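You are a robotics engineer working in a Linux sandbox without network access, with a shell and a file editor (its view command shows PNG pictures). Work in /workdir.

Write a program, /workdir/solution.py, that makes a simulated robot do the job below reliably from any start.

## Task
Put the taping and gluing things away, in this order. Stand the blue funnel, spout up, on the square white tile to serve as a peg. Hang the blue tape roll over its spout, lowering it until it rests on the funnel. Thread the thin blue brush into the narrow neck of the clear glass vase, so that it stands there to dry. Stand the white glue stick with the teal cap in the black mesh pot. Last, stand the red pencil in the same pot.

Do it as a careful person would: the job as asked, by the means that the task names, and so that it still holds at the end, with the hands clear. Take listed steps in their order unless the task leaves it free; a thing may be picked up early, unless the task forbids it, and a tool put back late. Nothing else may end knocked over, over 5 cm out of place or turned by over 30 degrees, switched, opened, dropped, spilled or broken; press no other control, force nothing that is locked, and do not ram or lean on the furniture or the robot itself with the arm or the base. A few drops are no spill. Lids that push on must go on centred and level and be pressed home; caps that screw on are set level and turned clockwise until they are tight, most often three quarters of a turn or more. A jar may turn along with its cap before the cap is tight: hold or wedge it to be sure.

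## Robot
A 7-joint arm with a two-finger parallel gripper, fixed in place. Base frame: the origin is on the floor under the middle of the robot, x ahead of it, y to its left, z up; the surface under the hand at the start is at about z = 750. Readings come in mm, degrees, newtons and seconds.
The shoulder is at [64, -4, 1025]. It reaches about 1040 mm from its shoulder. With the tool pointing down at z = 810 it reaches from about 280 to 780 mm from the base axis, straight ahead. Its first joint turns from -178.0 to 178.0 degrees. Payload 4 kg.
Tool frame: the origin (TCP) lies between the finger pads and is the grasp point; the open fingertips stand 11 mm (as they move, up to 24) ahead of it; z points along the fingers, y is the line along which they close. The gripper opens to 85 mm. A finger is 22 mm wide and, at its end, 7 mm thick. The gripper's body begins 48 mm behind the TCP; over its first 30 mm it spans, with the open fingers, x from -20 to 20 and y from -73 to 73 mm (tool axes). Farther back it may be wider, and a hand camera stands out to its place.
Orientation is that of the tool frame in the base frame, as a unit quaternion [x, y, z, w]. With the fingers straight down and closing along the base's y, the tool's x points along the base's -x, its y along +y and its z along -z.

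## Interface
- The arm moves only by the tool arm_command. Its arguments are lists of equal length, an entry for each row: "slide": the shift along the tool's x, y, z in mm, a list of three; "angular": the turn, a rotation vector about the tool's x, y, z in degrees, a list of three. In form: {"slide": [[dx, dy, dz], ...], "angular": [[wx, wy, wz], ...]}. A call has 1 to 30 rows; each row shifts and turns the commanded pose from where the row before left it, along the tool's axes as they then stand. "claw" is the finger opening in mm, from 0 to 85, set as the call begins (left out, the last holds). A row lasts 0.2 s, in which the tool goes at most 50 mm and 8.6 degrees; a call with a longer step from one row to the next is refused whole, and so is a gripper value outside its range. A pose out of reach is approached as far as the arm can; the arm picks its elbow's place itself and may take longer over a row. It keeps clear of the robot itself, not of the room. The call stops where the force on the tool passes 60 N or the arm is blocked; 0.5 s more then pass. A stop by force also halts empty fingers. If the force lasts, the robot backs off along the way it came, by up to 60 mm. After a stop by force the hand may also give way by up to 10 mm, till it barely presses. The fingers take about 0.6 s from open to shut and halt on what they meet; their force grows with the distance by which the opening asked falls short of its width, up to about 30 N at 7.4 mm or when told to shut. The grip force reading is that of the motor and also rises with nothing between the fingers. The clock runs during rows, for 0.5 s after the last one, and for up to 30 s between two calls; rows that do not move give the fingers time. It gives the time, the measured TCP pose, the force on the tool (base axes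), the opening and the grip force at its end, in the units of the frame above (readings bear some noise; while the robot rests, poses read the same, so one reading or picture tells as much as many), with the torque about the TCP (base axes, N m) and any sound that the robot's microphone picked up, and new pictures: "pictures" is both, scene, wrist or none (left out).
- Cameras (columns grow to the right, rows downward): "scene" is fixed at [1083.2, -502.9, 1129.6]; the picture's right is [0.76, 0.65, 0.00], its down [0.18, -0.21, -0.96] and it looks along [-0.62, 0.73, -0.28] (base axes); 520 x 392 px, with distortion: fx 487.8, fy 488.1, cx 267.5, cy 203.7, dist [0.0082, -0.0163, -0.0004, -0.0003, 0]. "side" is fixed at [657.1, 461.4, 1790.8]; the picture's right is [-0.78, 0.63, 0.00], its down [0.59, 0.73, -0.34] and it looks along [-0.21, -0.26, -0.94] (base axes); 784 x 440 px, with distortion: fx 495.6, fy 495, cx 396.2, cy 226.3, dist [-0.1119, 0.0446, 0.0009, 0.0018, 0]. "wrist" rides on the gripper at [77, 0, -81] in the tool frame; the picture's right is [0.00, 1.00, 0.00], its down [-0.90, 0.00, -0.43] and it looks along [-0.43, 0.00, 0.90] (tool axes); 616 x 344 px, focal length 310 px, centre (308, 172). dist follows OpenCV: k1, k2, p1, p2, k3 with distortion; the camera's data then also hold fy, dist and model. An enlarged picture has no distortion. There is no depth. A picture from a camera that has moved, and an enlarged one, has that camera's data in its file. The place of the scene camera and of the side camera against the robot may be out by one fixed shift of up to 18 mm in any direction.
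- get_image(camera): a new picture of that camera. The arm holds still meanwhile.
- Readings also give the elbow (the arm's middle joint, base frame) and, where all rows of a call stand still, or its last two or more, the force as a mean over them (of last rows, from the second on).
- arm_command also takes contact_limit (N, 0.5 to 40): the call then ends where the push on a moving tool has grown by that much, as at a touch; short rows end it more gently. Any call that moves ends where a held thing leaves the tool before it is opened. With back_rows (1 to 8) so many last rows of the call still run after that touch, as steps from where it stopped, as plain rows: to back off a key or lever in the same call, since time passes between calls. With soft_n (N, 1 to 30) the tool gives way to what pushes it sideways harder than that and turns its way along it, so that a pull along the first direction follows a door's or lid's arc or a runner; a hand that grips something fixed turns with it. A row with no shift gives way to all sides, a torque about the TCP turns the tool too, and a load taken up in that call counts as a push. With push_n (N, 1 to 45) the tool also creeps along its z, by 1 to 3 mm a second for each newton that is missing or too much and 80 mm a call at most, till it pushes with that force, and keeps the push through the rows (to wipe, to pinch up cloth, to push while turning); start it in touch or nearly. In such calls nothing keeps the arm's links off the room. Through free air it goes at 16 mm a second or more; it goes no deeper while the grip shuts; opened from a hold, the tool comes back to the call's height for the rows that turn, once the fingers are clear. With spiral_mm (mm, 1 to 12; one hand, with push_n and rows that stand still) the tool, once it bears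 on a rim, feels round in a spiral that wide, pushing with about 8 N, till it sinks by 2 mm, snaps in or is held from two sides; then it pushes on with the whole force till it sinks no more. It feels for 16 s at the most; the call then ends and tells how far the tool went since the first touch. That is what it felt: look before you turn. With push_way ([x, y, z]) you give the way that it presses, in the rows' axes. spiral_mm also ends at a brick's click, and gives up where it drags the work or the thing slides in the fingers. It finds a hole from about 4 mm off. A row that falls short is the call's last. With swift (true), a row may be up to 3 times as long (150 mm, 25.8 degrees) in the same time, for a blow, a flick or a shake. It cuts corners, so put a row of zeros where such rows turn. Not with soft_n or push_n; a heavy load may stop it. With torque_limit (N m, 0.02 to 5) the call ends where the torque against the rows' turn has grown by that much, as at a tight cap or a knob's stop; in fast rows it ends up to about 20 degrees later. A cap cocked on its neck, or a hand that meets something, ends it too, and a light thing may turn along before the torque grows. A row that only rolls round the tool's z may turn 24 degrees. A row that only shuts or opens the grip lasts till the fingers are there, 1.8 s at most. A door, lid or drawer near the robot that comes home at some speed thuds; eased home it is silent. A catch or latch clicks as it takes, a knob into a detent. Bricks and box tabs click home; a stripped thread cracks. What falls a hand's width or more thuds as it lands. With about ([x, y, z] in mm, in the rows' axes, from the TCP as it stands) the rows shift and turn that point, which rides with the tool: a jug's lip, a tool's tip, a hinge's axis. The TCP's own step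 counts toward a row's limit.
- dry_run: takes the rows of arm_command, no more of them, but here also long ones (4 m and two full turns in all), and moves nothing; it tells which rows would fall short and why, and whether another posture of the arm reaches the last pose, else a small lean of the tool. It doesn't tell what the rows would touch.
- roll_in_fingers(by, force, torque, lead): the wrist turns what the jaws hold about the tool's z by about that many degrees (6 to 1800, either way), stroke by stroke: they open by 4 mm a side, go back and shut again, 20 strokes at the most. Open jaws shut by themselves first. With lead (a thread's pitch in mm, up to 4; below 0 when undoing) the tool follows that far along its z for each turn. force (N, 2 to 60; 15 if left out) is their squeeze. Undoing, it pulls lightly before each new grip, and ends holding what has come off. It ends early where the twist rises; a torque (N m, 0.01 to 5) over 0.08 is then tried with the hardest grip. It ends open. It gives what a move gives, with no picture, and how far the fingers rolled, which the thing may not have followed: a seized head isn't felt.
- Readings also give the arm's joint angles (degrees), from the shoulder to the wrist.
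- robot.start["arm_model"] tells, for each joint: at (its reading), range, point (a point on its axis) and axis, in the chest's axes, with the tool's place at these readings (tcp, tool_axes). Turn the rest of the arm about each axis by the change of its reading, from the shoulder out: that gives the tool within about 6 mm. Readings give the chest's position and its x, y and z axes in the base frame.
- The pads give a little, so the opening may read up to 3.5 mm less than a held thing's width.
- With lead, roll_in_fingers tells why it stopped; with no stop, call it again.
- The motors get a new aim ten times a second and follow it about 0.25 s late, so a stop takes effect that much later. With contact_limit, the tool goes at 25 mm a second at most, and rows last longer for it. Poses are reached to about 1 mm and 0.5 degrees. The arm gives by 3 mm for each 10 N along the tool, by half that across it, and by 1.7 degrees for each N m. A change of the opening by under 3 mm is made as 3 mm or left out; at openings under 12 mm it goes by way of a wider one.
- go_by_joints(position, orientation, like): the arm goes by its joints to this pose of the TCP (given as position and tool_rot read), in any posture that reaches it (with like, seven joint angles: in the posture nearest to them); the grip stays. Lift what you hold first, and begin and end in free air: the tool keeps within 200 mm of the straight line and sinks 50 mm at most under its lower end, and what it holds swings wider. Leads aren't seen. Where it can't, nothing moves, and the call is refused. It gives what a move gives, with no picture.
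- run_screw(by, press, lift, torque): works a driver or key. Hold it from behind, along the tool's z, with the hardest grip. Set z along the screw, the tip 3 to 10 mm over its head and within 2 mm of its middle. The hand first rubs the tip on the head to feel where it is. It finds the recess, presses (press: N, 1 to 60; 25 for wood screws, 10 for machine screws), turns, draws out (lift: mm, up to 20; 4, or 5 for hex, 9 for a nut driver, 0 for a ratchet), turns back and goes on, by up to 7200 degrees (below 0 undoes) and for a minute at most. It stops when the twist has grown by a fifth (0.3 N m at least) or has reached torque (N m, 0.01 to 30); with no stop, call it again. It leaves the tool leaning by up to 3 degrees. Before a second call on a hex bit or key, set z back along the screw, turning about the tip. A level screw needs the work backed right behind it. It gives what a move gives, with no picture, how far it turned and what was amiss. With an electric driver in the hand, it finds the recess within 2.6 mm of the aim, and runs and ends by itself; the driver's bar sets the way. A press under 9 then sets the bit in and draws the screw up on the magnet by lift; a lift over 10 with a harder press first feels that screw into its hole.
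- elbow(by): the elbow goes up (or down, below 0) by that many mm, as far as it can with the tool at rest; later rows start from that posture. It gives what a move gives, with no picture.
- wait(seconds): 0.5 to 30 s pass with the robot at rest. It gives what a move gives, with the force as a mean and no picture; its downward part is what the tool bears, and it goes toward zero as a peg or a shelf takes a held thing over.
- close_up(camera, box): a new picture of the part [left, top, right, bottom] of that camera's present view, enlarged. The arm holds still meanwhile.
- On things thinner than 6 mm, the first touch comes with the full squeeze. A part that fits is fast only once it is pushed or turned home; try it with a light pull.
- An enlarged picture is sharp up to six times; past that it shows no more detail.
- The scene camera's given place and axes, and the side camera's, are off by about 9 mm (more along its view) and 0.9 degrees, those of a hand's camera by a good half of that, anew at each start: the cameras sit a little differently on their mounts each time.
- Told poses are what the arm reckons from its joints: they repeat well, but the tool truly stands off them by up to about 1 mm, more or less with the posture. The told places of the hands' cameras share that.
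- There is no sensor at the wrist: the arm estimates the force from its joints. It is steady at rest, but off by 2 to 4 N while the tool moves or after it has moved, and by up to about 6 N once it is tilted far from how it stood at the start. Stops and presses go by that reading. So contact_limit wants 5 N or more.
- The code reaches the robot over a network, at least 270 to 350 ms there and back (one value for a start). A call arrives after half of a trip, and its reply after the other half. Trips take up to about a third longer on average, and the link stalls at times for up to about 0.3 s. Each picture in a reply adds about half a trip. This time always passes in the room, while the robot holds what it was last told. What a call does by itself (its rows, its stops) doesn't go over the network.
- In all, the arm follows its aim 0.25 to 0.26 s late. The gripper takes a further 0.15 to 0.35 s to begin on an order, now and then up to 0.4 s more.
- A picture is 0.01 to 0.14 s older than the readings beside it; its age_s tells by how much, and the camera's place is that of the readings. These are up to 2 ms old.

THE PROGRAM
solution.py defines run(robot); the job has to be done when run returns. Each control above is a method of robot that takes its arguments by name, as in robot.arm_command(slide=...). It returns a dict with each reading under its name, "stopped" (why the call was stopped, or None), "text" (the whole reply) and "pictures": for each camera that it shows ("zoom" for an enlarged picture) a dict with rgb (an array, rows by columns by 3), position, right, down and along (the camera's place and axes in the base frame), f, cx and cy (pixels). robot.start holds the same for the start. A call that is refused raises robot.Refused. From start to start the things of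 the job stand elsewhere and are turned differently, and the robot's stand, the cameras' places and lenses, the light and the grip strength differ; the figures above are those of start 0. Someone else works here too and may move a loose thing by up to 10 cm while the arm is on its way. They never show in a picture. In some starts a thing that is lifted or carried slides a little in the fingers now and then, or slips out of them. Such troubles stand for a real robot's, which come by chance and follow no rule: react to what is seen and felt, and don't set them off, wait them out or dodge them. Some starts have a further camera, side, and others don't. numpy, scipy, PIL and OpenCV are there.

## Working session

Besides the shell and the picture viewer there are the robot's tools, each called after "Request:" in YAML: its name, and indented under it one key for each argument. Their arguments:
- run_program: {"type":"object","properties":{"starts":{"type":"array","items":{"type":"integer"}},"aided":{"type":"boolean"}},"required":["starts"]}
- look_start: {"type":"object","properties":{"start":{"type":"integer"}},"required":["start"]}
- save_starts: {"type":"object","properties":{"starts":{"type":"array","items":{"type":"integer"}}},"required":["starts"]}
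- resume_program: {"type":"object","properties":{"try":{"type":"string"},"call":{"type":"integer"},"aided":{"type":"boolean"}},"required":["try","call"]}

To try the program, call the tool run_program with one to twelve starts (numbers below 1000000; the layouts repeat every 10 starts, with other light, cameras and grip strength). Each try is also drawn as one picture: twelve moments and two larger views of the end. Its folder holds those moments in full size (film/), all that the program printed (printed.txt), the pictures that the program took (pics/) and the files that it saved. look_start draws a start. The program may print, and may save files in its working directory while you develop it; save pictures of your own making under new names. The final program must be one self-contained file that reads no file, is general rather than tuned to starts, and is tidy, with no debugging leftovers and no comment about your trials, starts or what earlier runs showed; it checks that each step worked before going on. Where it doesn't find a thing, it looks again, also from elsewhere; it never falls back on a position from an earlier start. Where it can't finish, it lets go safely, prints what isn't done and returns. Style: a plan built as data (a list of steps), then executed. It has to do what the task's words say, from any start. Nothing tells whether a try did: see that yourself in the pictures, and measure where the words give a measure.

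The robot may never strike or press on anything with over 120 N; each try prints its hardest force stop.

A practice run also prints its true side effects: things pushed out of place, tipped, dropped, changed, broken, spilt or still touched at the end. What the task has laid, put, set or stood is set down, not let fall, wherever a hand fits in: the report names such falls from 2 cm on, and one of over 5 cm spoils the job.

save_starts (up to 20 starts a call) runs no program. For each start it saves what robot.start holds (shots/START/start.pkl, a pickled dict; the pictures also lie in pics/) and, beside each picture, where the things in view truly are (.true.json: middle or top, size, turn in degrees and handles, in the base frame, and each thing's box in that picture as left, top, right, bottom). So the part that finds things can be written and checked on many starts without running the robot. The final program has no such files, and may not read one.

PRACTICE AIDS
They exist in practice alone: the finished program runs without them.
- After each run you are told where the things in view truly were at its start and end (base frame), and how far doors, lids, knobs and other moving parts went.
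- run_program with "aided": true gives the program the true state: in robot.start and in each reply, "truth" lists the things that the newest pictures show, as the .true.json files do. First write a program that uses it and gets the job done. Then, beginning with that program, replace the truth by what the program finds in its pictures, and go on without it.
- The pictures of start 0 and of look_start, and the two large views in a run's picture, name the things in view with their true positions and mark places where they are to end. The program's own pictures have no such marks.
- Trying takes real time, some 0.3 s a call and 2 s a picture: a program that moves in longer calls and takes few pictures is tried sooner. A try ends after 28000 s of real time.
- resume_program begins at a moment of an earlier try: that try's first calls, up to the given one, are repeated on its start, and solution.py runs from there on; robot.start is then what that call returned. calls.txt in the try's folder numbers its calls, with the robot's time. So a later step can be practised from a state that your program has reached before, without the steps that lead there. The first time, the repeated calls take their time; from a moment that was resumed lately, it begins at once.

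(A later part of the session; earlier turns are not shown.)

```bash
cd /workdir && cat parts/40_view.py parts/50_shapes.py
```

```text
# ---------------------------------------------------------------- pictures

def hand_boxes(opening):
    """Corners of boxes, in the tool frame, that cover the fingers and their links."""
    half, tip = opening / 2, finger_reach(opening)
    spans = [(13, half - 1, half + 15, tip - 40, tip + 2), (16, half - 1, half + 36, tip - 60, tip - 36),
             (22, 0, 76, -62, tip - 56)]
    return [np.array(list(product((-x, x), (side * y0, side * y1), (z0, z1))), float)
            for x, y0, y1, z0, z1 in spans for side in (-1, 1)]


def ramp(x, low, high):
    return np.clip((x - low) / (high - low), 0, 1)


def colour_map(rgb, name):
    """How well each pixel fits a colour, from 0 to 1."""
    r, g, b = np.moveaxis(np.log(rgb.astype(np.float32) + 8), -1, 0)
    grey = ramp(np.hypot(r - g, b - g), 0.3, 0.16)
    bright = rgb.max(-1).astype(np.float32)
    return {"blue": ramp(b - r, 0.18, 0.42) * ramp(b - g, 0.08, 0.22),
            "teal": ramp(g - r, 0.12, 0.32) * ramp(np.abs(b - g), 0.25, 0.12),
            "red": ramp(r - g, 0.45, 0.9),
            "tan": ramp(g - b, 0.15, 0.28) * ramp(r - g, 0.08, 0.16),
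            "pale": grey * ramp(bright, 90, 140),
            "white": grey * ramp(bright, 150, 190),
            "dark": grey * ramp(bright, 140, 100)}[name]


def edge_map(rgb):
    """Each pixel's edge direction as a double-angle vector: near 1 long on a clear edge, near 0 elsewhere."""
    smooth = cv2.GaussianBlur(np.sqrt(rgb.astype(np.float32)), (0, 0), 0.7)
    gx, gy = (cv2.Scharr(smooth, cv2.CV_32F, dx, 1 - dx) for dx in (1, 0))
    xx, yy, xy = (cv2.GaussianBlur(p.sum(-1), (0, 0), 0.7) for p in (gx * gx, gy * gy, gx * gy))
    energy = xx + yy
    strength = np.sqrt(energy * cv2.dilate(energy, np.ones((5, 5)))) + 2 * np.median(energy) + 1e-3
    return np.stack([xx - yy, 2 * xy], -1) / strength[..., None]


class View:
    """An undistorted picture with its camera."""

    def __init__(self, picture, tool=None, opening=None):
        self.rgb, self.f = picture["rgb"], picture["f"]
        self.centre = np.array([picture["cx"], picture["cy"]]) - 0.5
        self.told = pose(picture["position"], np.array([picture[k] for k in ("right", "down", "along")]).T)
        self.tool, self.opening, self.maps = tool, opening, {}
        self.correct(np.eye(4))

    def correct(self, error):
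        """Set the camera's pose to the told one, corrected by `error` (in the camera's axes)."""
        self.camera = self.told @ error
        self.position = self.camera[:3, 3]
        self.free = np.ones(self.rgb.shape[:2], np.uint8)
        if self.tool is not None:
            for box in hand_boxes(self.opening):
                corners = np.clip(self.project(apply(self.tool, box)), -9999, 9999)
                cv2.fillConvexPoly(self.free, cv2.convexHull(corners.astype(np.int32)), 0)
        self.free[:2] = self.free[-2:] = self.free[:, :2] = self.free[:, -2:] = 0

    def map(self, name, blur):
        """The edge map or a colour map, blurred by about so many pixels."""
        level = int(np.clip(np.round(2 * np.log2(max(blur, 0.5))), -2, 7))
        if name not in self.maps:
            self.maps[name] = edge_map(self.rgb) if name == "edge" else colour_map(self.rgb, name)
        if (name, level) not in self.maps:
            sigma = 2 ** (level / 2)
            gain = np.hypot(1, sigma / 1.5) if name == "edge" else 1
            self.maps[name, level] = np.float32(gain) * cv2.GaussianBlur(self.maps[name], (0, 0), sigma)
        return self.maps[name, level]

    def sees(self, points):
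        u, v = np.moveaxis(np.round(self.project(points)).astype(int), -1, 0)
        rows, columns = self.free.shape
        return self.free[np.clip(v, 0, rows - 1), np.clip(u, 0, columns - 1)] > 0

    def project(self, points):
        local = (points - self.position) @ self.camera[:3, :3]
        return self.centre + self.f * local[..., :2] / np.maximum(local[..., 2:], 1.0)

    def rays(self, pixels):
        """Lines of sight in the camera's axes."""
        flat = (pixels - self.centre) / self.f
        return np.concatenate([flat, np.ones_like(flat[..., :1])], -1)


def on_plane(camera, rays, height):
    rays = rays @ camera[:3, :3].T
    return camera[:3, 3] + rays * ((height - camera[2, 3]) / rays[..., 2:])


def small_pose(x):
    return pose(x[:3], Rotation.from_rotvec(x[3:6], degrees=True).as_matrix())


def calibrate_hand_camera(views):
    """The hand camera's mounting error, from marks on the table top that show in several views."""
    sift, marks = cv2.SIFT_create(2500, contrastThreshold=0.012, enable_precise_upscale=True), []
    for view in views:
        smooth = cv2.GaussianBlur(view.rgb, (0, 0), 3).astype(np.float32)
        wood = (smooth[..., 0] > 1.15 * smooth[..., 2]) & (view.free > 0)
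        grey = cv2.createCLAHE(3.0, (8, 4)).apply(view.rgb[..., 0].copy())
        keys, looks = sift.detectAndCompute(grey, wood.astype(np.uint8))
        if len(keys) > 10:
            rays = view.rays(np.array([k.pt for k in keys]))
            marks.append((view, rays, looks, on_plane(view.told, rays, TABLE)))
    pairs = []
    for i, (view_a, rays_a, looks_a, at_a) in enumerate(marks):
        for view_b, rays_b, looks_b, at_b in marks[:i]:
            near = np.linalg.norm(at_a[:, None] - at_b, axis=-1) < 45
            found = cv2.BFMatcher().knnMatch(looks_a, looks_b, 2, near.astype(np.uint8))
            good = [m[0] for m in found if len(m) == 2 and m[0].distance < 0.65 * m[1].distance]
            if good:
                pairs.append((view_a.told, rays_a[[m.queryIdx for m in good]],
                              view_b.told, rays_b[[m.trainIdx for m in good]]))
    if not pairs:
        raise Trouble("the pictures have no marks in common")

    def misses(x):
        error = small_pose(x)
        gaps = [(on_plane(a @ error, ra, TABLE) - on_plane(b @ error, rb, TABLE))[:, :2].ravel()
                for a, ra, b, rb in pairs]
        return np.concatenate([*gaps, x / [8, 8, 8, 1, 1, 1]])

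    x = np.zeros(6)
    for scale in (6.0, 2.0, 0.8):
        x = least_squares(misses, x, loss="cauchy", f_scale=scale).x
    return small_pose(x)


# ---------------------------------------------------------------- shapes
# All loose things are round about an axis. A shape is a list of probes, each a
# place on it where a picture should show an edge or a colour (or, with a negative
# weight, should not): (what, weight, radius, height, angle, slope, outward).
# The angle counts from the side that faces the camera. A probe with a slope lies
# on the outline. With `outward` set it shows only where a wall of that slope does.

def ring(what, radius, height, weight=1.0, count=16, outward=np.nan):
    return [(what, weight, radius, height, a, np.nan, outward)
            for a in (np.arange(count) + 0.5) * 2 * np.pi / count]


def outline(what, profile, count, weight=1.0, beyond=0.0):
    radii, heights = np.array(profile, float).T
    at = heights[0] + (np.arange(count) + 0.5) / count * (heights[-1] - heights[0])
    slopes = np.interp(at + 0.5, heights, radii) - np.interp(at - 0.5, heights, radii)
    return [(what, weight, np.interp(z, heights, radii) + beyond, z, side, slope, np.nan)
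            for z, slope in zip(at, slopes) for side in (-1, 1)]


def spine(what, low, high, count, weight=1.0, radius=0.0):
    return [(what, weight, radius, z, 0, np.nan, 0 if radius else np.nan)
            for z in low + (np.arange(count) + 0.5) / count * (high - low)]


class Shape:
    def __init__(self, solid, probes, mark=None, enough=0.3):
        """`solid` lists cylinders (radius, from, to); `mark` is a colour and where on the axis it shows."""
        self.solid, self.mark, self.enough = solid, mark, enough
        self.length, self.radius = solid[-1][2], max(s[0] for s in solid)
        self.groups = {what: np.array([p[1:] for p in probes if p[0] == what], np.float32).T
                       for what in dict.fromkeys(p[0] for p in probes)}
        self.weight = sum(max(p[1], 0) for p in probes)

    def evidence(self, view, origins, axes, blur):
        """Summed evidence, and summed weight of the probes in sight, for poses of the shape in one view."""
        origin = ((origins - view.position) @ view.camera[:3, :3]).astype(np.float32)[:, None]
        axis = (axes @ view.camera[:3, :3]).astype(np.float32)[:, None]
        rise = -np.sum(origin * axis, -1)
        front = -origin - rise[..., None] * axis
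        apart = np.maximum(np.linalg.norm(front, axis=-1), 1e-3)
        front = front / apart[..., None]
        flank = np.cross(axis, front)
        pixels = blur * view.f / np.median(np.linalg.norm(origin + axis * self.length / 2, axis=-1))
        total, seen = 0, 0
        for what, (weight, radius, height, angle, slope, outward) in self.groups.items():
            rim = np.isnan(slope)
            lean = np.nan_to_num(slope)
            cos = np.where(rim, np.cos(angle), (radius + lean * (rise - height)) / apart)
            sin = np.where(rim, np.sin(angle), angle * np.sqrt(np.maximum(1 - cos ** 2, 0)))
            hidden = (np.abs(cos) > 1) | (apart * cos - radius - outward * (rise - height) < 0)
            spoke = cos[..., None] * front + sin[..., None] * flank
            point = origin + radius[:, None] * spoke + height[:, None] * axis
            flat = point[..., :2] / np.maximum(point[..., 2:], 1)
            where = (view.centre + view.f * flat).astype(np.float32)
            shown = cv2.remap(view.free, where, None, cv2.INTER_NEAREST) * ~hidden
            value = cv2.remap(view.map(what, pixels), where, None, cv2.INTER_LINEAR)
            if what == "edge":
                along = np.where(rim[:, None], cos[..., None] * flank - sin[..., None] * front,
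                                 lean[:, None] * spoke + axis)
                x, y = np.moveaxis(along[..., :2] - flat * along[..., 2:], -1, 0)
                value = -(value[..., 0] * (x * x - y * y) + value[..., 1] * 2 * x * y) / (x * x + y * y + 1e-6)
            total = total + (value * shown) @ weight
            seen = seen + shown @ np.maximum(weight, 0)
        return total, seen

    def score(self, views, origins, axes, blur):
        """How well each pose fits the views: about 0 by chance, 1 at the most."""
        axes = np.broadcast_to(axes, origins.shape)
        total, seen = np.zeros(len(origins)), np.full(len(origins), 0.25 * self.weight)
        for view in views:
            ends = origins[:, None] + axes[:, None] * (self.length * np.array([0.1, 0.5, 0.9]))[:, None]
            near = np.flatnonzero(view.sees(ends).any(1) | (len(origins) < 700))
            for part in np.split(near, np.arange(4000, len(near), 4000)) if len(near) else ():
                more, weight = self.evidence(view, origins[part], axes[part], blur)
                total[part] += more
                seen[part] += weight
        return total / seen


CONE = [(55, 8), (9, 71)]
SPOUT = [(8.4, 73), (6, 124)]
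HANDLE = [(1.3, 0), (2.4, 30), (3.2, 60), (4, 100), (4.7, 135), (4.4, 150), (3.7, 165)]
FLASK = [(34.5, 5), (34.5, 20), (33.5, 37), (31, 47), (21, 66), (10.5, 80)]
NECK = [(8.8, 86), (8.5, 132), (11, 146)]
BORE = [(6.3, 86), (6, 132), (8.5, 146)]

SHAPES = {
    "funnel": Shape(
        [(78, 0, 6), (52, 6, 22), (42, 22, 40), (28, 40, 58), (15, 58, 72), (9, 72, 125)],
        ring("edge", 57.5, 5, 1, 24, -0.73) + outline("edge", CONE, 5) + outline("edge", SPOUT, 5)
        + ring("edge", 3.8, 125, 1, 12) + ring("blue", 50, 15, 0.7, 12, -0.73) + ring("blue", 25, 49, 0.7, 8, -0.73)
        + spine("blue", 80, 120, 4, 1, 7) + ring("blue", 66, 0, -0.5, 12, -0.73), ("blue", 50), 0.45),
    "tape": Shape(
        [(56, 0, 25)],
        ring("edge", 56, 25, 0.7, 20) + ring("edge", 41, 25, 1, 20) + ring("edge", 38, 25, 0.7, 20)
        + ring("edge", 56, 0, 0.7, 20, 0) + ring("blue", 48.5, 25, 1.5, 16) + ring("blue", 36, 25, -0.5), None, 0.42),
    "vase": Shape(
        [(35, 0, 55), (26, 55, 80), (13, 80, 150)],
        ring("edge", 12.2, 149.5, 1.2, 20) + ring("edge", 9.4, 149.5, 1.1, 20) + ring("edge", 6, 140, 1.4, 12)
        + ring("edge", 32.3, 41, 0.8, 20) + ring("edge", 32.5, 10.5, 0.25, 16) + ring("edge", 34.3, 2, 0.6, 20, 0)
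        + outline("edge", FLASK, 7, 0.5) + outline("edge", NECK, 6, 1.3) + outline("edge", BORE, 6, 1.3)
        + ring("dark", 11, 149, 1.5, 12) + ring("edge", 41, 10, -0.4), None, 0.25),
    "pot": Shape(
        [(40, 0, 98)],
        ring("edge", 40, 96, 1, 24) + ring("edge", 37.5, 98, 0.7, 24) + ring("edge", 40, 7, 0.8, 20)
        + outline("edge", [(39, 10), (39, 88)], 5, 0.7) + ring("dark", 38.7, 96, 0.7) + ring("dark", 24, 3, 0.7, 10)
        + ring("dark", 50, 0, -0.7, 12, 0), None, 0.38),
    "glue": Shape(
        [(12.5, 0, 97)],
        outline("edge", [(12.3, 2), (12.3, 92)], 7) + ring("edge", 12.4, 94, 1, 12) + ring("edge", 12.5, 59, 1, 8, 0)
        + ring("edge", 12.3, 0, 0.7, 8, 0) + ring("teal", 7, 90, 0.6, 6) + spine("teal", 63, 90, 4, 1.5, 12)
        + spine("pale", 24, 56, 4, 1.2, 12) + spine("pale", 2, 12, 2, 1, 12) + ring("teal", 19, 96, -0.4, 8, 0.3),
        ("teal", 80), 0.36),
    "brush": Shape(
        [(5, 0, 225)],
        outline("edge", HANDLE, 14, 0.6) + outline("edge", [(3, 167), (2.6, 196), (3.5, 205), (1, 225)], 5, 0.5)
        + spine("blue", 1, 165, 24) + outline("blue", HANDLE, 8, -0.6, 5) + spine("blue", -8, -1, 3, -1)
        + spine("blue", 166.5, 174, 3, -1) + spine("blue", 158, 165, 3) + spine("pale", 168, 195, 4, 0.5)
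        + spine("tan", 198, 220, 5), ("blue", 120), 0.48),
    "pencil": Shape(
        [(4, 0, 176)],
        outline("edge", [(3.8, 1), (3.8, 160)], 14, 0.6) + outline("edge", [(3.7, 161), (1.3, 174)], 2, 0.6)
        + spine("red", 25, 160, 20, 1.5) + outline("red", [(3.8, 25), (3.8, 160)], 10, -0.75, 4)
        + spine("pale", 11, 23, 4) + spine("red", 11, 23, 4, -1) + spine("tan", 162, 172, 4)
        + spine("red", 162, 172, 4, -1), ("red", 90), 0.48),
}


@dataclass
class Thing:
    """A shape at a pose: the middle of its foot (or lower end), and its axis."""
    shape: Shape
    origin: np.ndarray
    axis: np.ndarray = field(default_factory=UP.copy)
    score: float = 0.0

    def at(self, height):
        return self.origin + height * self.axis

    @property
    def middle(self):
        return self.at(self.shape.length / 2)

    @property
    def upright(self):
        return self.axis[2] > 0.7

    def moved(self, frame):
        return Thing(self.shape, apply(frame, self.origin), frame[:3, :3] @ self.axis, self.score)

    def distance(self, points):
        along = (points - self.origin) @ self.axis
        across = np.linalg.norm(points - self.origin - along[..., None] * self.axis, axis=-1)
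        return np.min([np.hypot(np.maximum(across - radius, 0), along - np.clip(along, low, high))
                       for radius, low, high in self.shape.solid], 0)


def refine(thing, views, shifts, spins=(), coarse=3.0, fine=0.2, pivot=None):
    """Best fit near a pose; it may shift along `shifts` and turn about `spins` through a point of its axis."""
    shape, shifts = thing.shape, np.reshape(shifts, (-1, 3))
    pivot = shape.length / 2 if pivot is None else pivot
    lever = max(pivot, shape.length - pivot, shape.radius)
    reach = 2 if len(shifts) + len(spins) < 4 else 1
    grid = np.array(list(product(range(-reach, reach + 1), repeat=len(shifts) + len(spins))), float)
    step, walks = coarse, 0
    while step >= fine:
        spin = step / lever * grid[:, len(shifts):] @ np.reshape(spins, (-1, 3))
        axes = unit(thing.axis + np.cross(spin, thing.axis))
        origins = thing.at(pivot) + step * grid[:, :len(shifts)] @ shifts - pivot * axes
        scores = shape.score(views, origins, axes, max(0.6 * step, 0.45))
        best = int(np.argmax(scores - 1e-6 * np.abs(grid).sum(1)))
        thing = Thing(shape, origins[best], axes[best], scores[best])
        walks += 1
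        if np.abs(grid[best]).max() < reach or walks > 4:
            step, walks = step / 2, 0
    return thing


LEVEL = np.eye(3)[:2]


def patch(centre, radius, step):
    """Level grid of points in a disc."""
    ticks = np.arange(-radius // step, radius // step + 1) * step
    grid = np.stack(np.meshgrid(ticks, ticks, [0.0]), -1).reshape(-1, 3)
    return centre + grid[np.linalg.norm(grid, axis=1) <= radius]


def colour_at(views, points, name, blur):
    """Mean fit to a colour at points in space, over the views that see them."""
    total, count = np.zeros(len(points)), np.full(len(points), 0.3)
    for view in views:
        seen = view.sees(points)
        u, v = np.round(view.project(points[seen])).astype(int).T
        total[seen] += view.map(name, blur * view.f / (view.position[2] - TABLE))[v, u]
        count += seen
    return total / count


def peaks(origins, scores, count, apart=15.0):
    """Indices of the best-scoring places that lie well apart."""
    scores, found = scores.copy(), []
    for _ in range(min(count, len(scores))):
        found.append(int(np.argmax(scores)))
        scores[np.linalg.norm(origins - origins[found[-1]], axis=1) < apart] = -np.inf
    return found


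def find_standing(shape, views, places):
    """The best fit of the shape standing on one of the places."""
    if shape.mark:
        colour = colour_at(views, places + shape.mark[1] * UP, shape.mark[0], 2)
        places = places[np.argsort(-colour)[:6000]]
    scores = shape.score(views, places, UP, 2.0)
    fits = [refine(Thing(shape, places[i]), views, LEVEL, coarse=1.6) for i in peaks(places, scores, 4)]
    return max(fits, key=lambda t: t.score)


def find_lying(shape, views, places):
    """The best fit of a long shape lying over one of the places."""
    colour, height = shape.mark
    places = places + shape.radius * UP
    stripe = colour_at(views, places, colour, 1) - 0.8 * colour_at(views, places, colour, 2.5 * shape.radius)
    places = places[np.argsort(-stripe)[:700]]
    axes = np.tile(heading(np.arange(0, 360, 3.0)), (len(places), 1))
    origins = np.repeat(places, 120, 0) - height * axes
    scores = shape.score(views, origins, axes, 2.0)
    fits = [refine(Thing(shape, origins[i], axes[i]), views, LEVEL, [UP]) for i in peaks(origins, scores, 4)]
    return max(fits, key=lambda t: t.score)


def find_inside(shape, views, holder, floor, foot_radius, mouth_radius):
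    """The best fit of a long shape standing on the floor of a holder and leaning in its mouth."""
    feet = patch(holder.at(floor), foot_radius, 4.0)
    mouths = patch(holder.at(holder.shape.length), mouth_radius, 2.5)
    origins = np.repeat(feet, len(mouths), 0)
    axes = unit(np.tile(mouths, (len(feet), 1)) - origins)
    best = int(np.argmax(shape.score(views, origins, axes, 2.0)))
    return refine(Thing(shape, origins[best], axes[best]), views, np.eye(3), LEVEL, 2.0, 0.5)


@dataclass
class Tile:
    centre: np.ndarray
    yaw: float
    score: float
    HALF, THICKNESS, ENOUGH = 100.0, 8.0, 0.55

    def margin(self, points):
        """How far inside the tile's rim the points lie."""
        local = (points - self.centre) @ turn(UP, self.yaw)
        return self.HALF - np.abs(local[..., :2]).max(-1)


def find_tile(views, centre, radius):
    """The best fit of a white square: white just inside its rim, not white just outside."""
    ticks = np.arange(-radius - 160, radius + 160, 3.0)
    grid = np.stack(np.meshgrid(ticks, ticks, [0.0]), -1)[:, :, 0] + [*centre[:2], TABLE + Tile.THICKNESS]
    white = colour_at(views, grid.reshape(-1, 3), "white", 1).reshape(grid.shape[:2]).astype(np.float32)
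    around = np.stack(np.meshgrid(*[np.arange(-53, 54) * 3.0] * 2, [0.0]), -1)[:, :, 0]
    tiles = []
    for yaw in range(0, 90, 3):
        margin = Tile(np.zeros(3), yaw, 0).margin(around)
        inner, outer = (margin > 0) & (margin < 20), (margin < 0) & (margin > -12)
        fit = cv2.filter2D(white, -1, (inner / inner.sum() - outer / outer.sum()).astype(np.float32),
                           borderType=cv2.BORDER_CONSTANT)
        tiles.append(Tile(grid[np.unravel_index(np.argmax(fit), fit.shape)], yaw, float(fit.max())))
    return max(tiles, key=lambda t: t.score)
```

```bash
cd /workdir && cat parts/60_eyes.py; head -40 runs/006_start0/dbg.txt; ls runs/006_start0 runs/006_start0/film; cat dev/show.py dev/common.py
```

```text
# ---------------------------------------------------------------- looking

RODS = ("brush", "pencil")
# Survey views: bearing from the shoulder, distance, the camera's side against that bearing, pitch.
SURVEY = [(60, 620, -115, 10), (65, 560, 0, 25), (25, 560, 0, 25), (-15, 560, 0, 25),
          (-10, 620, 115, 10), (25, 620, 115, 10)]
WIDER_SURVEY = [(45, 760, 0, 38), (5, 760, 0, 38), (-45, 600, 0, 25), (0, 420, 0, 15), (50, 420, 0, 15),
                (95, 600, 0, 25)]


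class Eyes:
    """Finds the things with the hand camera and keeps their places up to date."""

    def __init__(self, robot, arm, things):
        self.robot, self.arm, self.things = robot, arm, things
        self.hand_error, self.scene_error, self.tile = np.eye(4), np.eye(4), None
        self.scene = View(robot.start["pictures"]["scene"])
        self.lens = np.linalg.inv(arm.frame) @ View(robot.start["pictures"]["wrist"]).told
        self.base = np.array([*arm.model.shoulder[:2], TABLE])

    def snap(self):
        view = View(self.robot.get_image(camera="wrist")["pictures"]["wrist"], self.arm.frame, self.arm.opening)
        view.correct(self.hand_error)
        return view

    def scene_snap(self, points, border):
        """An enlarged picture from the scene camera that holds the points, with a border in mm."""
        pixels = self.scene.project(points)
        pad = border * self.scene.f / np.linalg.norm(points[0] - self.scene.position)
        size = np.array(self.scene.free.shape[::-1])
        low = np.clip(pixels.min(0) - pad, 0, size - 40)
        high = np.clip(pixels.max(0) + pad, low + 40, size)
        reply = self.robot.close_up(camera="scene", box=[int(x) for x in (*low, *high)])
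        view = View(reply["pictures"]["zoom"])
        view.correct(self.scene_error)
        return view

    def aim(self, point, distance, rotation, toward=(0, 0)):
        """Tool pose that has the point at that distance from the camera, in the picture's direction `toward`."""
        return pose(point - rotation @ apply(self.lens, distance * unit([*toward, 1])), rotation)

    def sweep(self, stations):
        views = []
        for bearing, distance, side, pitch in stations:
            frame = self.aim(self.base + distance * heading(bearing), 430, pointing(bearing + side, pitch))
            try:
                self.arm.travel(self.arm.choose([[frame]], self.arm.opening))
            except Trouble:
                continue
            views.append(self.snap())
        return views

    def look_at(self, point, distance=260.0, slant=15.0):
        """A view of a point from about `slant` degrees off the vertical."""
        toward = (0, -0.1) if self.arm.opening > 60 else (0.35, -0.2)
        frames = np.array([self.aim(point, distance, pointing(*angles), toward) for angles in
                           product(range(0, 360, 20), (-10, 5, 20, 35, 50, 65), (-20, 0, 20))])
        slants = angle_between(apply(frames, self.lens[:3, 3]) - point, UP)
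        self.arm.travel(self.arm.choose(frames[:, None], self.arm.opening, extra=0.04 * (slants - slant) ** 2))
        return self.snap()

    def ground(self, places):
        """The places, set on the table or on the tile."""
        places = np.array(places, float)
        places[..., 2] = TABLE + (Tile.THICKNESS * (self.tile.margin(places) > -5) if self.tile else 0)
        return places

    def search(self, name, views, places):
        """The best fit of a thing on the places, or None if it isn't a good one."""
        shape, places = SHAPES[name], self.ground(places)
        fits = [] if name in RODS else [find_standing(shape, views, places)]
        if name in RODS or (name == "glue" and fits[0].score < shape.enough + 0.15):
            fits.append(find_lying(shape, views, places))
        best = max(fits, key=lambda t: t.score)
        return best if best.score > shape.enough else None

    def work_area(self):
        places = patch(self.base, 920, 3.0)
        bearing = azimuth(places - self.base)
        return places[(np.linalg.norm(places - self.base, axis=1) > 200) & (bearing > -70) & (bearing < 120)]

    def survey(self):
        """Calibrate both cameras and note where everything is."""
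        views = self.sweep(SURVEY)
        self.hand_error = calibrate_hand_camera(views)
        for view in views:
            view.correct(self.hand_error)
        for stations in ([], WIDER_SURVEY):
            views += self.sweep(stations)
            tile = find_tile(views, self.base + [350, 200, 0], 650)
            self.tile = tile if tile.score > Tile.ENOUGH else None
            for name in SHAPES.keys() - self.things.keys():
                thing = self.search(name, views, self.work_area())
                if thing:
                    self.things[name] = thing
            if self.tile and len(self.things) == len(SHAPES):
                break
        self.calibrate_scene()

    def seen_shift(self, thing, view, reach):
        """The thing as a view shows it, if it may be shifted across the line of sight."""
        sight = unit(thing.middle - view.position)
        across = np.array([unit(np.cross(sight, UP)), np.cross(sight, unit(np.cross(sight, UP)))])
        origins = thing.origin + patch(np.zeros(3), reach, 1.5)[:, :2] @ across
        best = origins[np.argmax(thing.shape.score([view], origins, thing.axis, 1.0))]
        return refine(Thing(thing.shape, best, thing.axis), [view], across, coarse=0.8)

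    def calibrate_scene(self):
        """Correct the scene camera's pose by the things that the hand camera has located."""
        points, rays = [], []
        for thing in self.things.values():
            if self.scene.sees(thing.middle):
                view = self.scene_snap(np.array([thing.origin, thing.at(thing.shape.length)]),
                                       thing.shape.radius + 50)
                seen = self.seen_shift(thing, view, 55)
                if seen.score > 0.8 * thing.shape.enough:
                    points.append(thing.middle)
                    rays.append(unit(view.rays(view.project(seen.middle))))

        def misses(x):
            local = apply(np.linalg.inv(self.scene.told @ small_pose(x)), np.reshape(points, (-1, 3)))
            return np.append(np.cross(local, np.reshape(rays, (-1, 3))), x / [20, 20, 20, 1, 1, 1])

        x = np.zeros(6)
        for scale in (20.0, 5.0, 1.5):
            x = least_squares(misses, x, loss="cauchy", f_scale=scale).x
        self.scene_error = small_pose(x)
        self.scene.correct(self.scene_error)

    def spot(self, name, view):
        """Update a thing's place from a view of where it last was; None if it isn't thereabouts."""
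        thing = self.search(name, [view], patch(self.things[name].middle, 150, 3.0))
        if thing:
            self.things[name] = thing
        return thing

    def locate(self, name):
        """Look closely at a thing, and search for it if it isn't where it last was."""
        for stations in (None, None, SURVEY, WIDER_SURVEY):
            if stations:
                thing = self.search(name, self.sweep(stations), self.work_area())
                if not thing:
                    continue
                self.things[name] = thing
            for distance, slant in ((270, 15), (380, 25)) if name in self.things else ():
                last = self.things[name].middle
                thing = self.spot(name, self.look_at(last, distance, slant))
                if thing and distance < 300 and np.linalg.norm(thing.middle - last) < 40:
                    return thing
                if thing:
                    break
            else:
                continue
            thing = self.spot(name, self.look_at(thing.middle))
            if thing:
                return thing
        raise Trouble(f"the {name} can't be found")

    def locate_tile(self, view=None):
        """Look at the tile, and search for it if it isn't where it last was."""
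        if self.tile:
            tile = find_tile([view or self.look_at(self.tile.centre, 400, 5)], self.tile.centre, 130)
        if not self.tile or tile.score < Tile.ENOUGH:
            tile = find_tile(self.sweep(SURVEY + WIDER_SURVEY), self.base + [350, 200, 0], 650)
        if tile.score < Tile.ENOUGH:
            raise Trouble("the tile can't be found")
        self.tile = tile
        return tile


[19 45s] search pot -> o[ 749.3 -190.1  750. ] ax(0,tilt 0.0) s0.62 [ 749.3 -190.1  799. ] TRUE [749.0, -190.0, 799.0] yaw 47.0 tilt 0 pic8
[19 45s] search tape -> o[385.3 190.9 750. ] ax(0,tilt 0.0) s0.74 [385.3 190.9 762.5] TRUE [385.0, 191.0, 762.0] yaw 20.0 tilt 0 pic8
[19 45s] search glue -> o[444.5 102.5 750. ] ax(0,tilt 0.0) s0.69 [444.5 102.5 798.5] TRUE [444.0, 103.0, 798.0] yaw -77.0 tilt 0 pic8
[19 45s] search brush -> o[814.6 117.3 755. ] ax(-105,tilt 90.0) s0.84 [786.2   8.5 755. ] TRUE [786.0, 9.0, 755.0] yaw -105.0 tilt 0 pic8
[19 45s] search funnel -> o[388.5 569.5 750. ] ax(0,tilt 0.0) s0.67 [388.5 569.5 812.5] TRUE [381.0, 562.0, 812.0] yaw -136.0 tilt 0 pic8
[19 45s] search pencil -> o[503.1  24.8 754. ] ax(6,tilt 90.0) s0.72 [590.6  34.4 754. ] TRUE [590.0, 34.0, 754.0] yaw 6.0 tilt 0 pic8
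[19 45s] search vase -> o[589.3 200.1 750. ] ax(0,tilt 0.0) s0.37 [589.3 200.1 825. ] TRUE [589.0, 200.0, 825.0] yaw 64.0 tilt 0 pic8
[20 45s] seen_shift o[ 749.3 -190.1  750. ] ax(0,tilt 0.0) s0.62 55 -> o[ 750.8 -185.6  752.8] ax(0,tilt 0.0) s0.48 shift [1.5 4.5 2.8] pic9
[21 45s] seen_shift o[385.3 190.9 750. ] ax(0,tilt 0.0) s0.74 55 -> o[389.2 197.  754.2] ax(0,tilt 0.0) s0.52 shift [3.9 6.1 4.2] pic10
[22 45s] seen_shift o[444.5 102.5 750. ] ax(0,tilt 0.0) s0.69 55 -> o[447.7 108.5 754.8] ax(0,tilt 0.0) s0.57 shift [3.2 6.  4.8] pic11
[23 45s] seen_shift o[814.6 117.3 755. ] ax(-105,tilt 90.0) s0.84 55 -> o[821.1 124.4 759.5] ax(-105,tilt 90.0) s0.65 shift [6.5 7.1 4.5] pic12
[24 45s] seen_shift o[388.5 569.5 750. ] ax(0,tilt 0.0) s0.67 55 -> o[395.  576.3 758.7] ax(0,tilt 0.0) s0.45 shift [6.5 6.8 8.7] pic13
[25 45s] seen_shift o[503.1  24.8 754. ] ax(6,tilt 90.0) s0.72 55 -> o[506.1  30.3 758. ] ax(6,tilt 90.0) s0.68 shift [3.  5.5 4. ] pic14
[26 45s] seen_shift o[589.3 200.1 750. ] ax(0,tilt 0.0) s0.37 55 -> o[593.5 206.1 757.1] ax(0,tilt 0.0) s0.25 shift [4.2 6.  7.1] pic15
[26 45s] calibrate_scene  -> None [-0.2  9.3 11.9] hand [-4.9  1.8 -5.2]
[26 45s] == stand_funnel
[29 72s] locate_tile  -> Tile(centre=array([282.1, 396.1, 758. ]), yaw=45, score=0.7103581428527832) 
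[31 75s] search funnel -> o[388.3 569.3 750. ] ax(0,tilt 0.0) s0.62 [388.3 569.3 812.5] TRUE [381.0, 562.0, 812.0] yaw -136.0 tilt 0 pic17
[31 75s] plan_grasp funnel None -> Way#33 F[388.3 569.3 924. ] z[   0.    0. -100.] q[60. 55.  0. 41. -0. 84. 75.] c4 
[34 82s] grip 48 -> 48.1 
[35 82s] search funnel -> o[388.9 569.1 750. ] ax(0,tilt 0.0) s0.62 [388.9 569.1 812.5] TRUE [381.0, 562.0, 812.0] yaw -136.0 tilt 0 pic18
[38 88s] lower F[388.9 569.1 854. ] z[   0.    0. -100.] -> 0.5 force [-1.5, -0.4, 0.5]
[39 90s] grip 0 -> 18.4 
[40 92s] pick funnel None -> None held o[  0.4   0.  103.3] ax[  -0.2    0.  -100. ] s0.62 mid[388.8 569.2 852.8] tilt 0.3 w18.4 TRUE [381.0, 562.0, 853.0] yaw -136.0 tilt 0 pic18
[41 94s] carry None -> None F[283.2 395.6 896.1] z[  -0.   -0. -100.] q[67. 29. 10. 98. -6. 54. 36.]
[42 94s] measure_hold  -> True held o[ -0.7   0.  100.9] ax[ -9.4   0.  -99.6] s0.50 mid[283.1 388.9 857.4] tilt 5.3 w18.4 TRUE [273.0, 396.0, 855.0] yaw 180.0 tilt 1 pic19
[45 101s]    STOP arm_command stopped in row 11: the force on the tool changed by as much as was asked; the commanded pose now lies on the row's line, as far along as the tool got [281.9, 406.3, 861.1] [-1.4, -1.0, 0.2] 18.4
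[45 101s] lower F[282.1 406.3 854.4] z[   0.   -9. -100.] 14.0 -> 6.7 force [-1.4, -1.0, 0.2]
[46 102s] grip 48.4 -> 48.4 
[47 104s] == funnel_on_tile
[48 106s] grip 85 -> 85.1 
[51 109s] search funnel -> o[282.  404.9 758. ] ax(0,tilt 0.0) s0.61 [282.  404.9 820.5] TRUE [272.0, 405.0, 820.0] yaw 179.0 tilt 0 pic20
[53 111s] locate_tile  -> Tile(centre=array([283.1, 397.1, 758. ]), yaw=45, score=0.7136008143424988) 
[53 111s]   result True pic21
[53 111s] == hang_tape
[55 113s] search funnel -> o[282.2 404.7 758. ] ax(0,tilt 0.0) s0.61 [282.2 404.7 820.5] TRUE [272.0, 405.0, 820.0] yaw 179.0 tilt 0 pic22
[58 118s] search tape -> o[385.3 190.5 750. ] ax(0,tilt 0.0) s0.70 [385.3 190.5 762.5] TRUE [385.0, 191.0, 762.0] yaw 20.0 tilt 0 pic23
[58 118s] plan_grasp tape funnel -> Way#58 F[398.  235.7 860.7] z[ 59. -26. -77.] q[  64.   32.    0.  124. -115.  -45.   36.] c9 
[61 128s] grip 42 -> 41.9 
[62 128s] search tape -> o[385.3 190.5 750. ] ax(0,tilt 0.0) s0.61 [385.3 190.5 762.5] TRUE [385.0, 191.0, 762.0] yaw 20.0 tilt 0 pic24
runs/006_start0:
calls.txt
dbg.txt
film
film.png
log.pkl
pics
printed.txt
solution.py

runs/006_start0/film:
00_0s.png
01_24s.png
02_39s.png
03_76s.png
04_94s.png
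05_113s.png
06_138s.png
07_167s.png
08_202s.png
09_256s.png
10_303s.png
11_347s.png
import pickle,sys,cv2,numpy as np
def mont(ims,cols,out,scale=1):
    h=max(x.shape[0] for x in ims);w=max(x.shape[1] for x in ims)
    ims=[np.pad(x,((0,h-x.shape[0]),(0,w-x.shape[1]),(0,0))) for x in ims]
    ims+=[np.zeros_like(ims[0])]*(-len(ims)%cols)
    m=np.vstack([np.hstack(ims[k:k+cols]) for k in range(0,len(ims),cols)])
    if scale!=1: m=cv2.resize(m,None,fx=scale,fy=scale,interpolation=cv2.INTER_AREA if scale<1 else cv2.INTER_CUBIC)
    cv2.imwrite(out,m,[cv2.IMWRITE_JPEG_QUALITY,92])
def lab(rgb,t):
    im=np.ascontiguousarray(rgb[:,:,::-1]).copy(); cv2.putText(im,str(t),(5,18),0,0.55,(0,255,255),1); return im
if __name__=='__main__':
    L=pickle.load(open(sys.argv[1],'rb')); idx=eval(sys.argv[2])
    mont([lab(L[i]['pic']['rgb'],f"{i} {L[i]['tag']}") for i in idx if i<len(L)],int(sys.argv[3]),'v/m.jpg',float(sys.argv[4]) if len(sys.argv)>4 else 1)
import pickle,glob,time,sys,os
sys.path.insert(0,'/workdir/dev')
exec(''.join(open(f).read() for f in sorted(glob.glob('/workdir/parts/*.py'))))
from show import mont,lab
np.set_printoptions(precision=2,suppress=True,linewidth=170)
LOGS=sorted(glob.glob('/workdir/runs/00[45]_*/log.pkl'),key=lambda s:int(s.split('start')[1].split('/')[0]))
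NAMES={'funnel':'funnel','masking tape':'tape','bud vase':'vase','glue stick':'glue','pencil':'pencil','glue brush':'brush','pen pot':'pot','ceramic tile':'tile'}
def load(f):
    L=pickle.load(open(f,'rb'))
    T={}
    for t in L[0]['truth']:
        if t['name'] in NAMES and ('centre' in t or 'top' in t): T.setdefault(NAMES[t['name']],t)
    for e in L:
        if e['tag']!='start': e['view']=View(e['pic'],e['frame'],e['w'])
    return L,T
def foot(n,t):
    c=np.array(t.get('centre',t.get('top')),float)
    if n=='funnel': c=c-heading(t['yaw'])*10
    if n in('brush','pencil'): return c
    c[2]=750; return c
def loadc(f):
    L,T=load(f); E=pickle.load(open('/workdir/v/'+f.split('/')[-2]+'_E.pkl','rb'))
    for e in L:
        if 'view' in e: e['view'].correct(E)
    return L,T
```

```bash
cd /workdir && python3 dev/show.py runs/006_start0/log.pkl "[19,25,26,32,34,39,40,42,43]" 3 0.8; tail -12 runs/006_start0/calls.txt | cut -c1-200
```

```text
161 324.7 s arm_command
162 325.0 s get_image
163 327.1 s arm_command
164 329.8 s arm_command
165 332.4 s arm_command
166 333.5 s arm_command
167 335.1 s arm_command
168 336.6 s arm_command
169 337.9 s arm_command
170 338.9 s go_by_joints
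171 345.8 s go_by_joints
172 347.0 s arm_command
```

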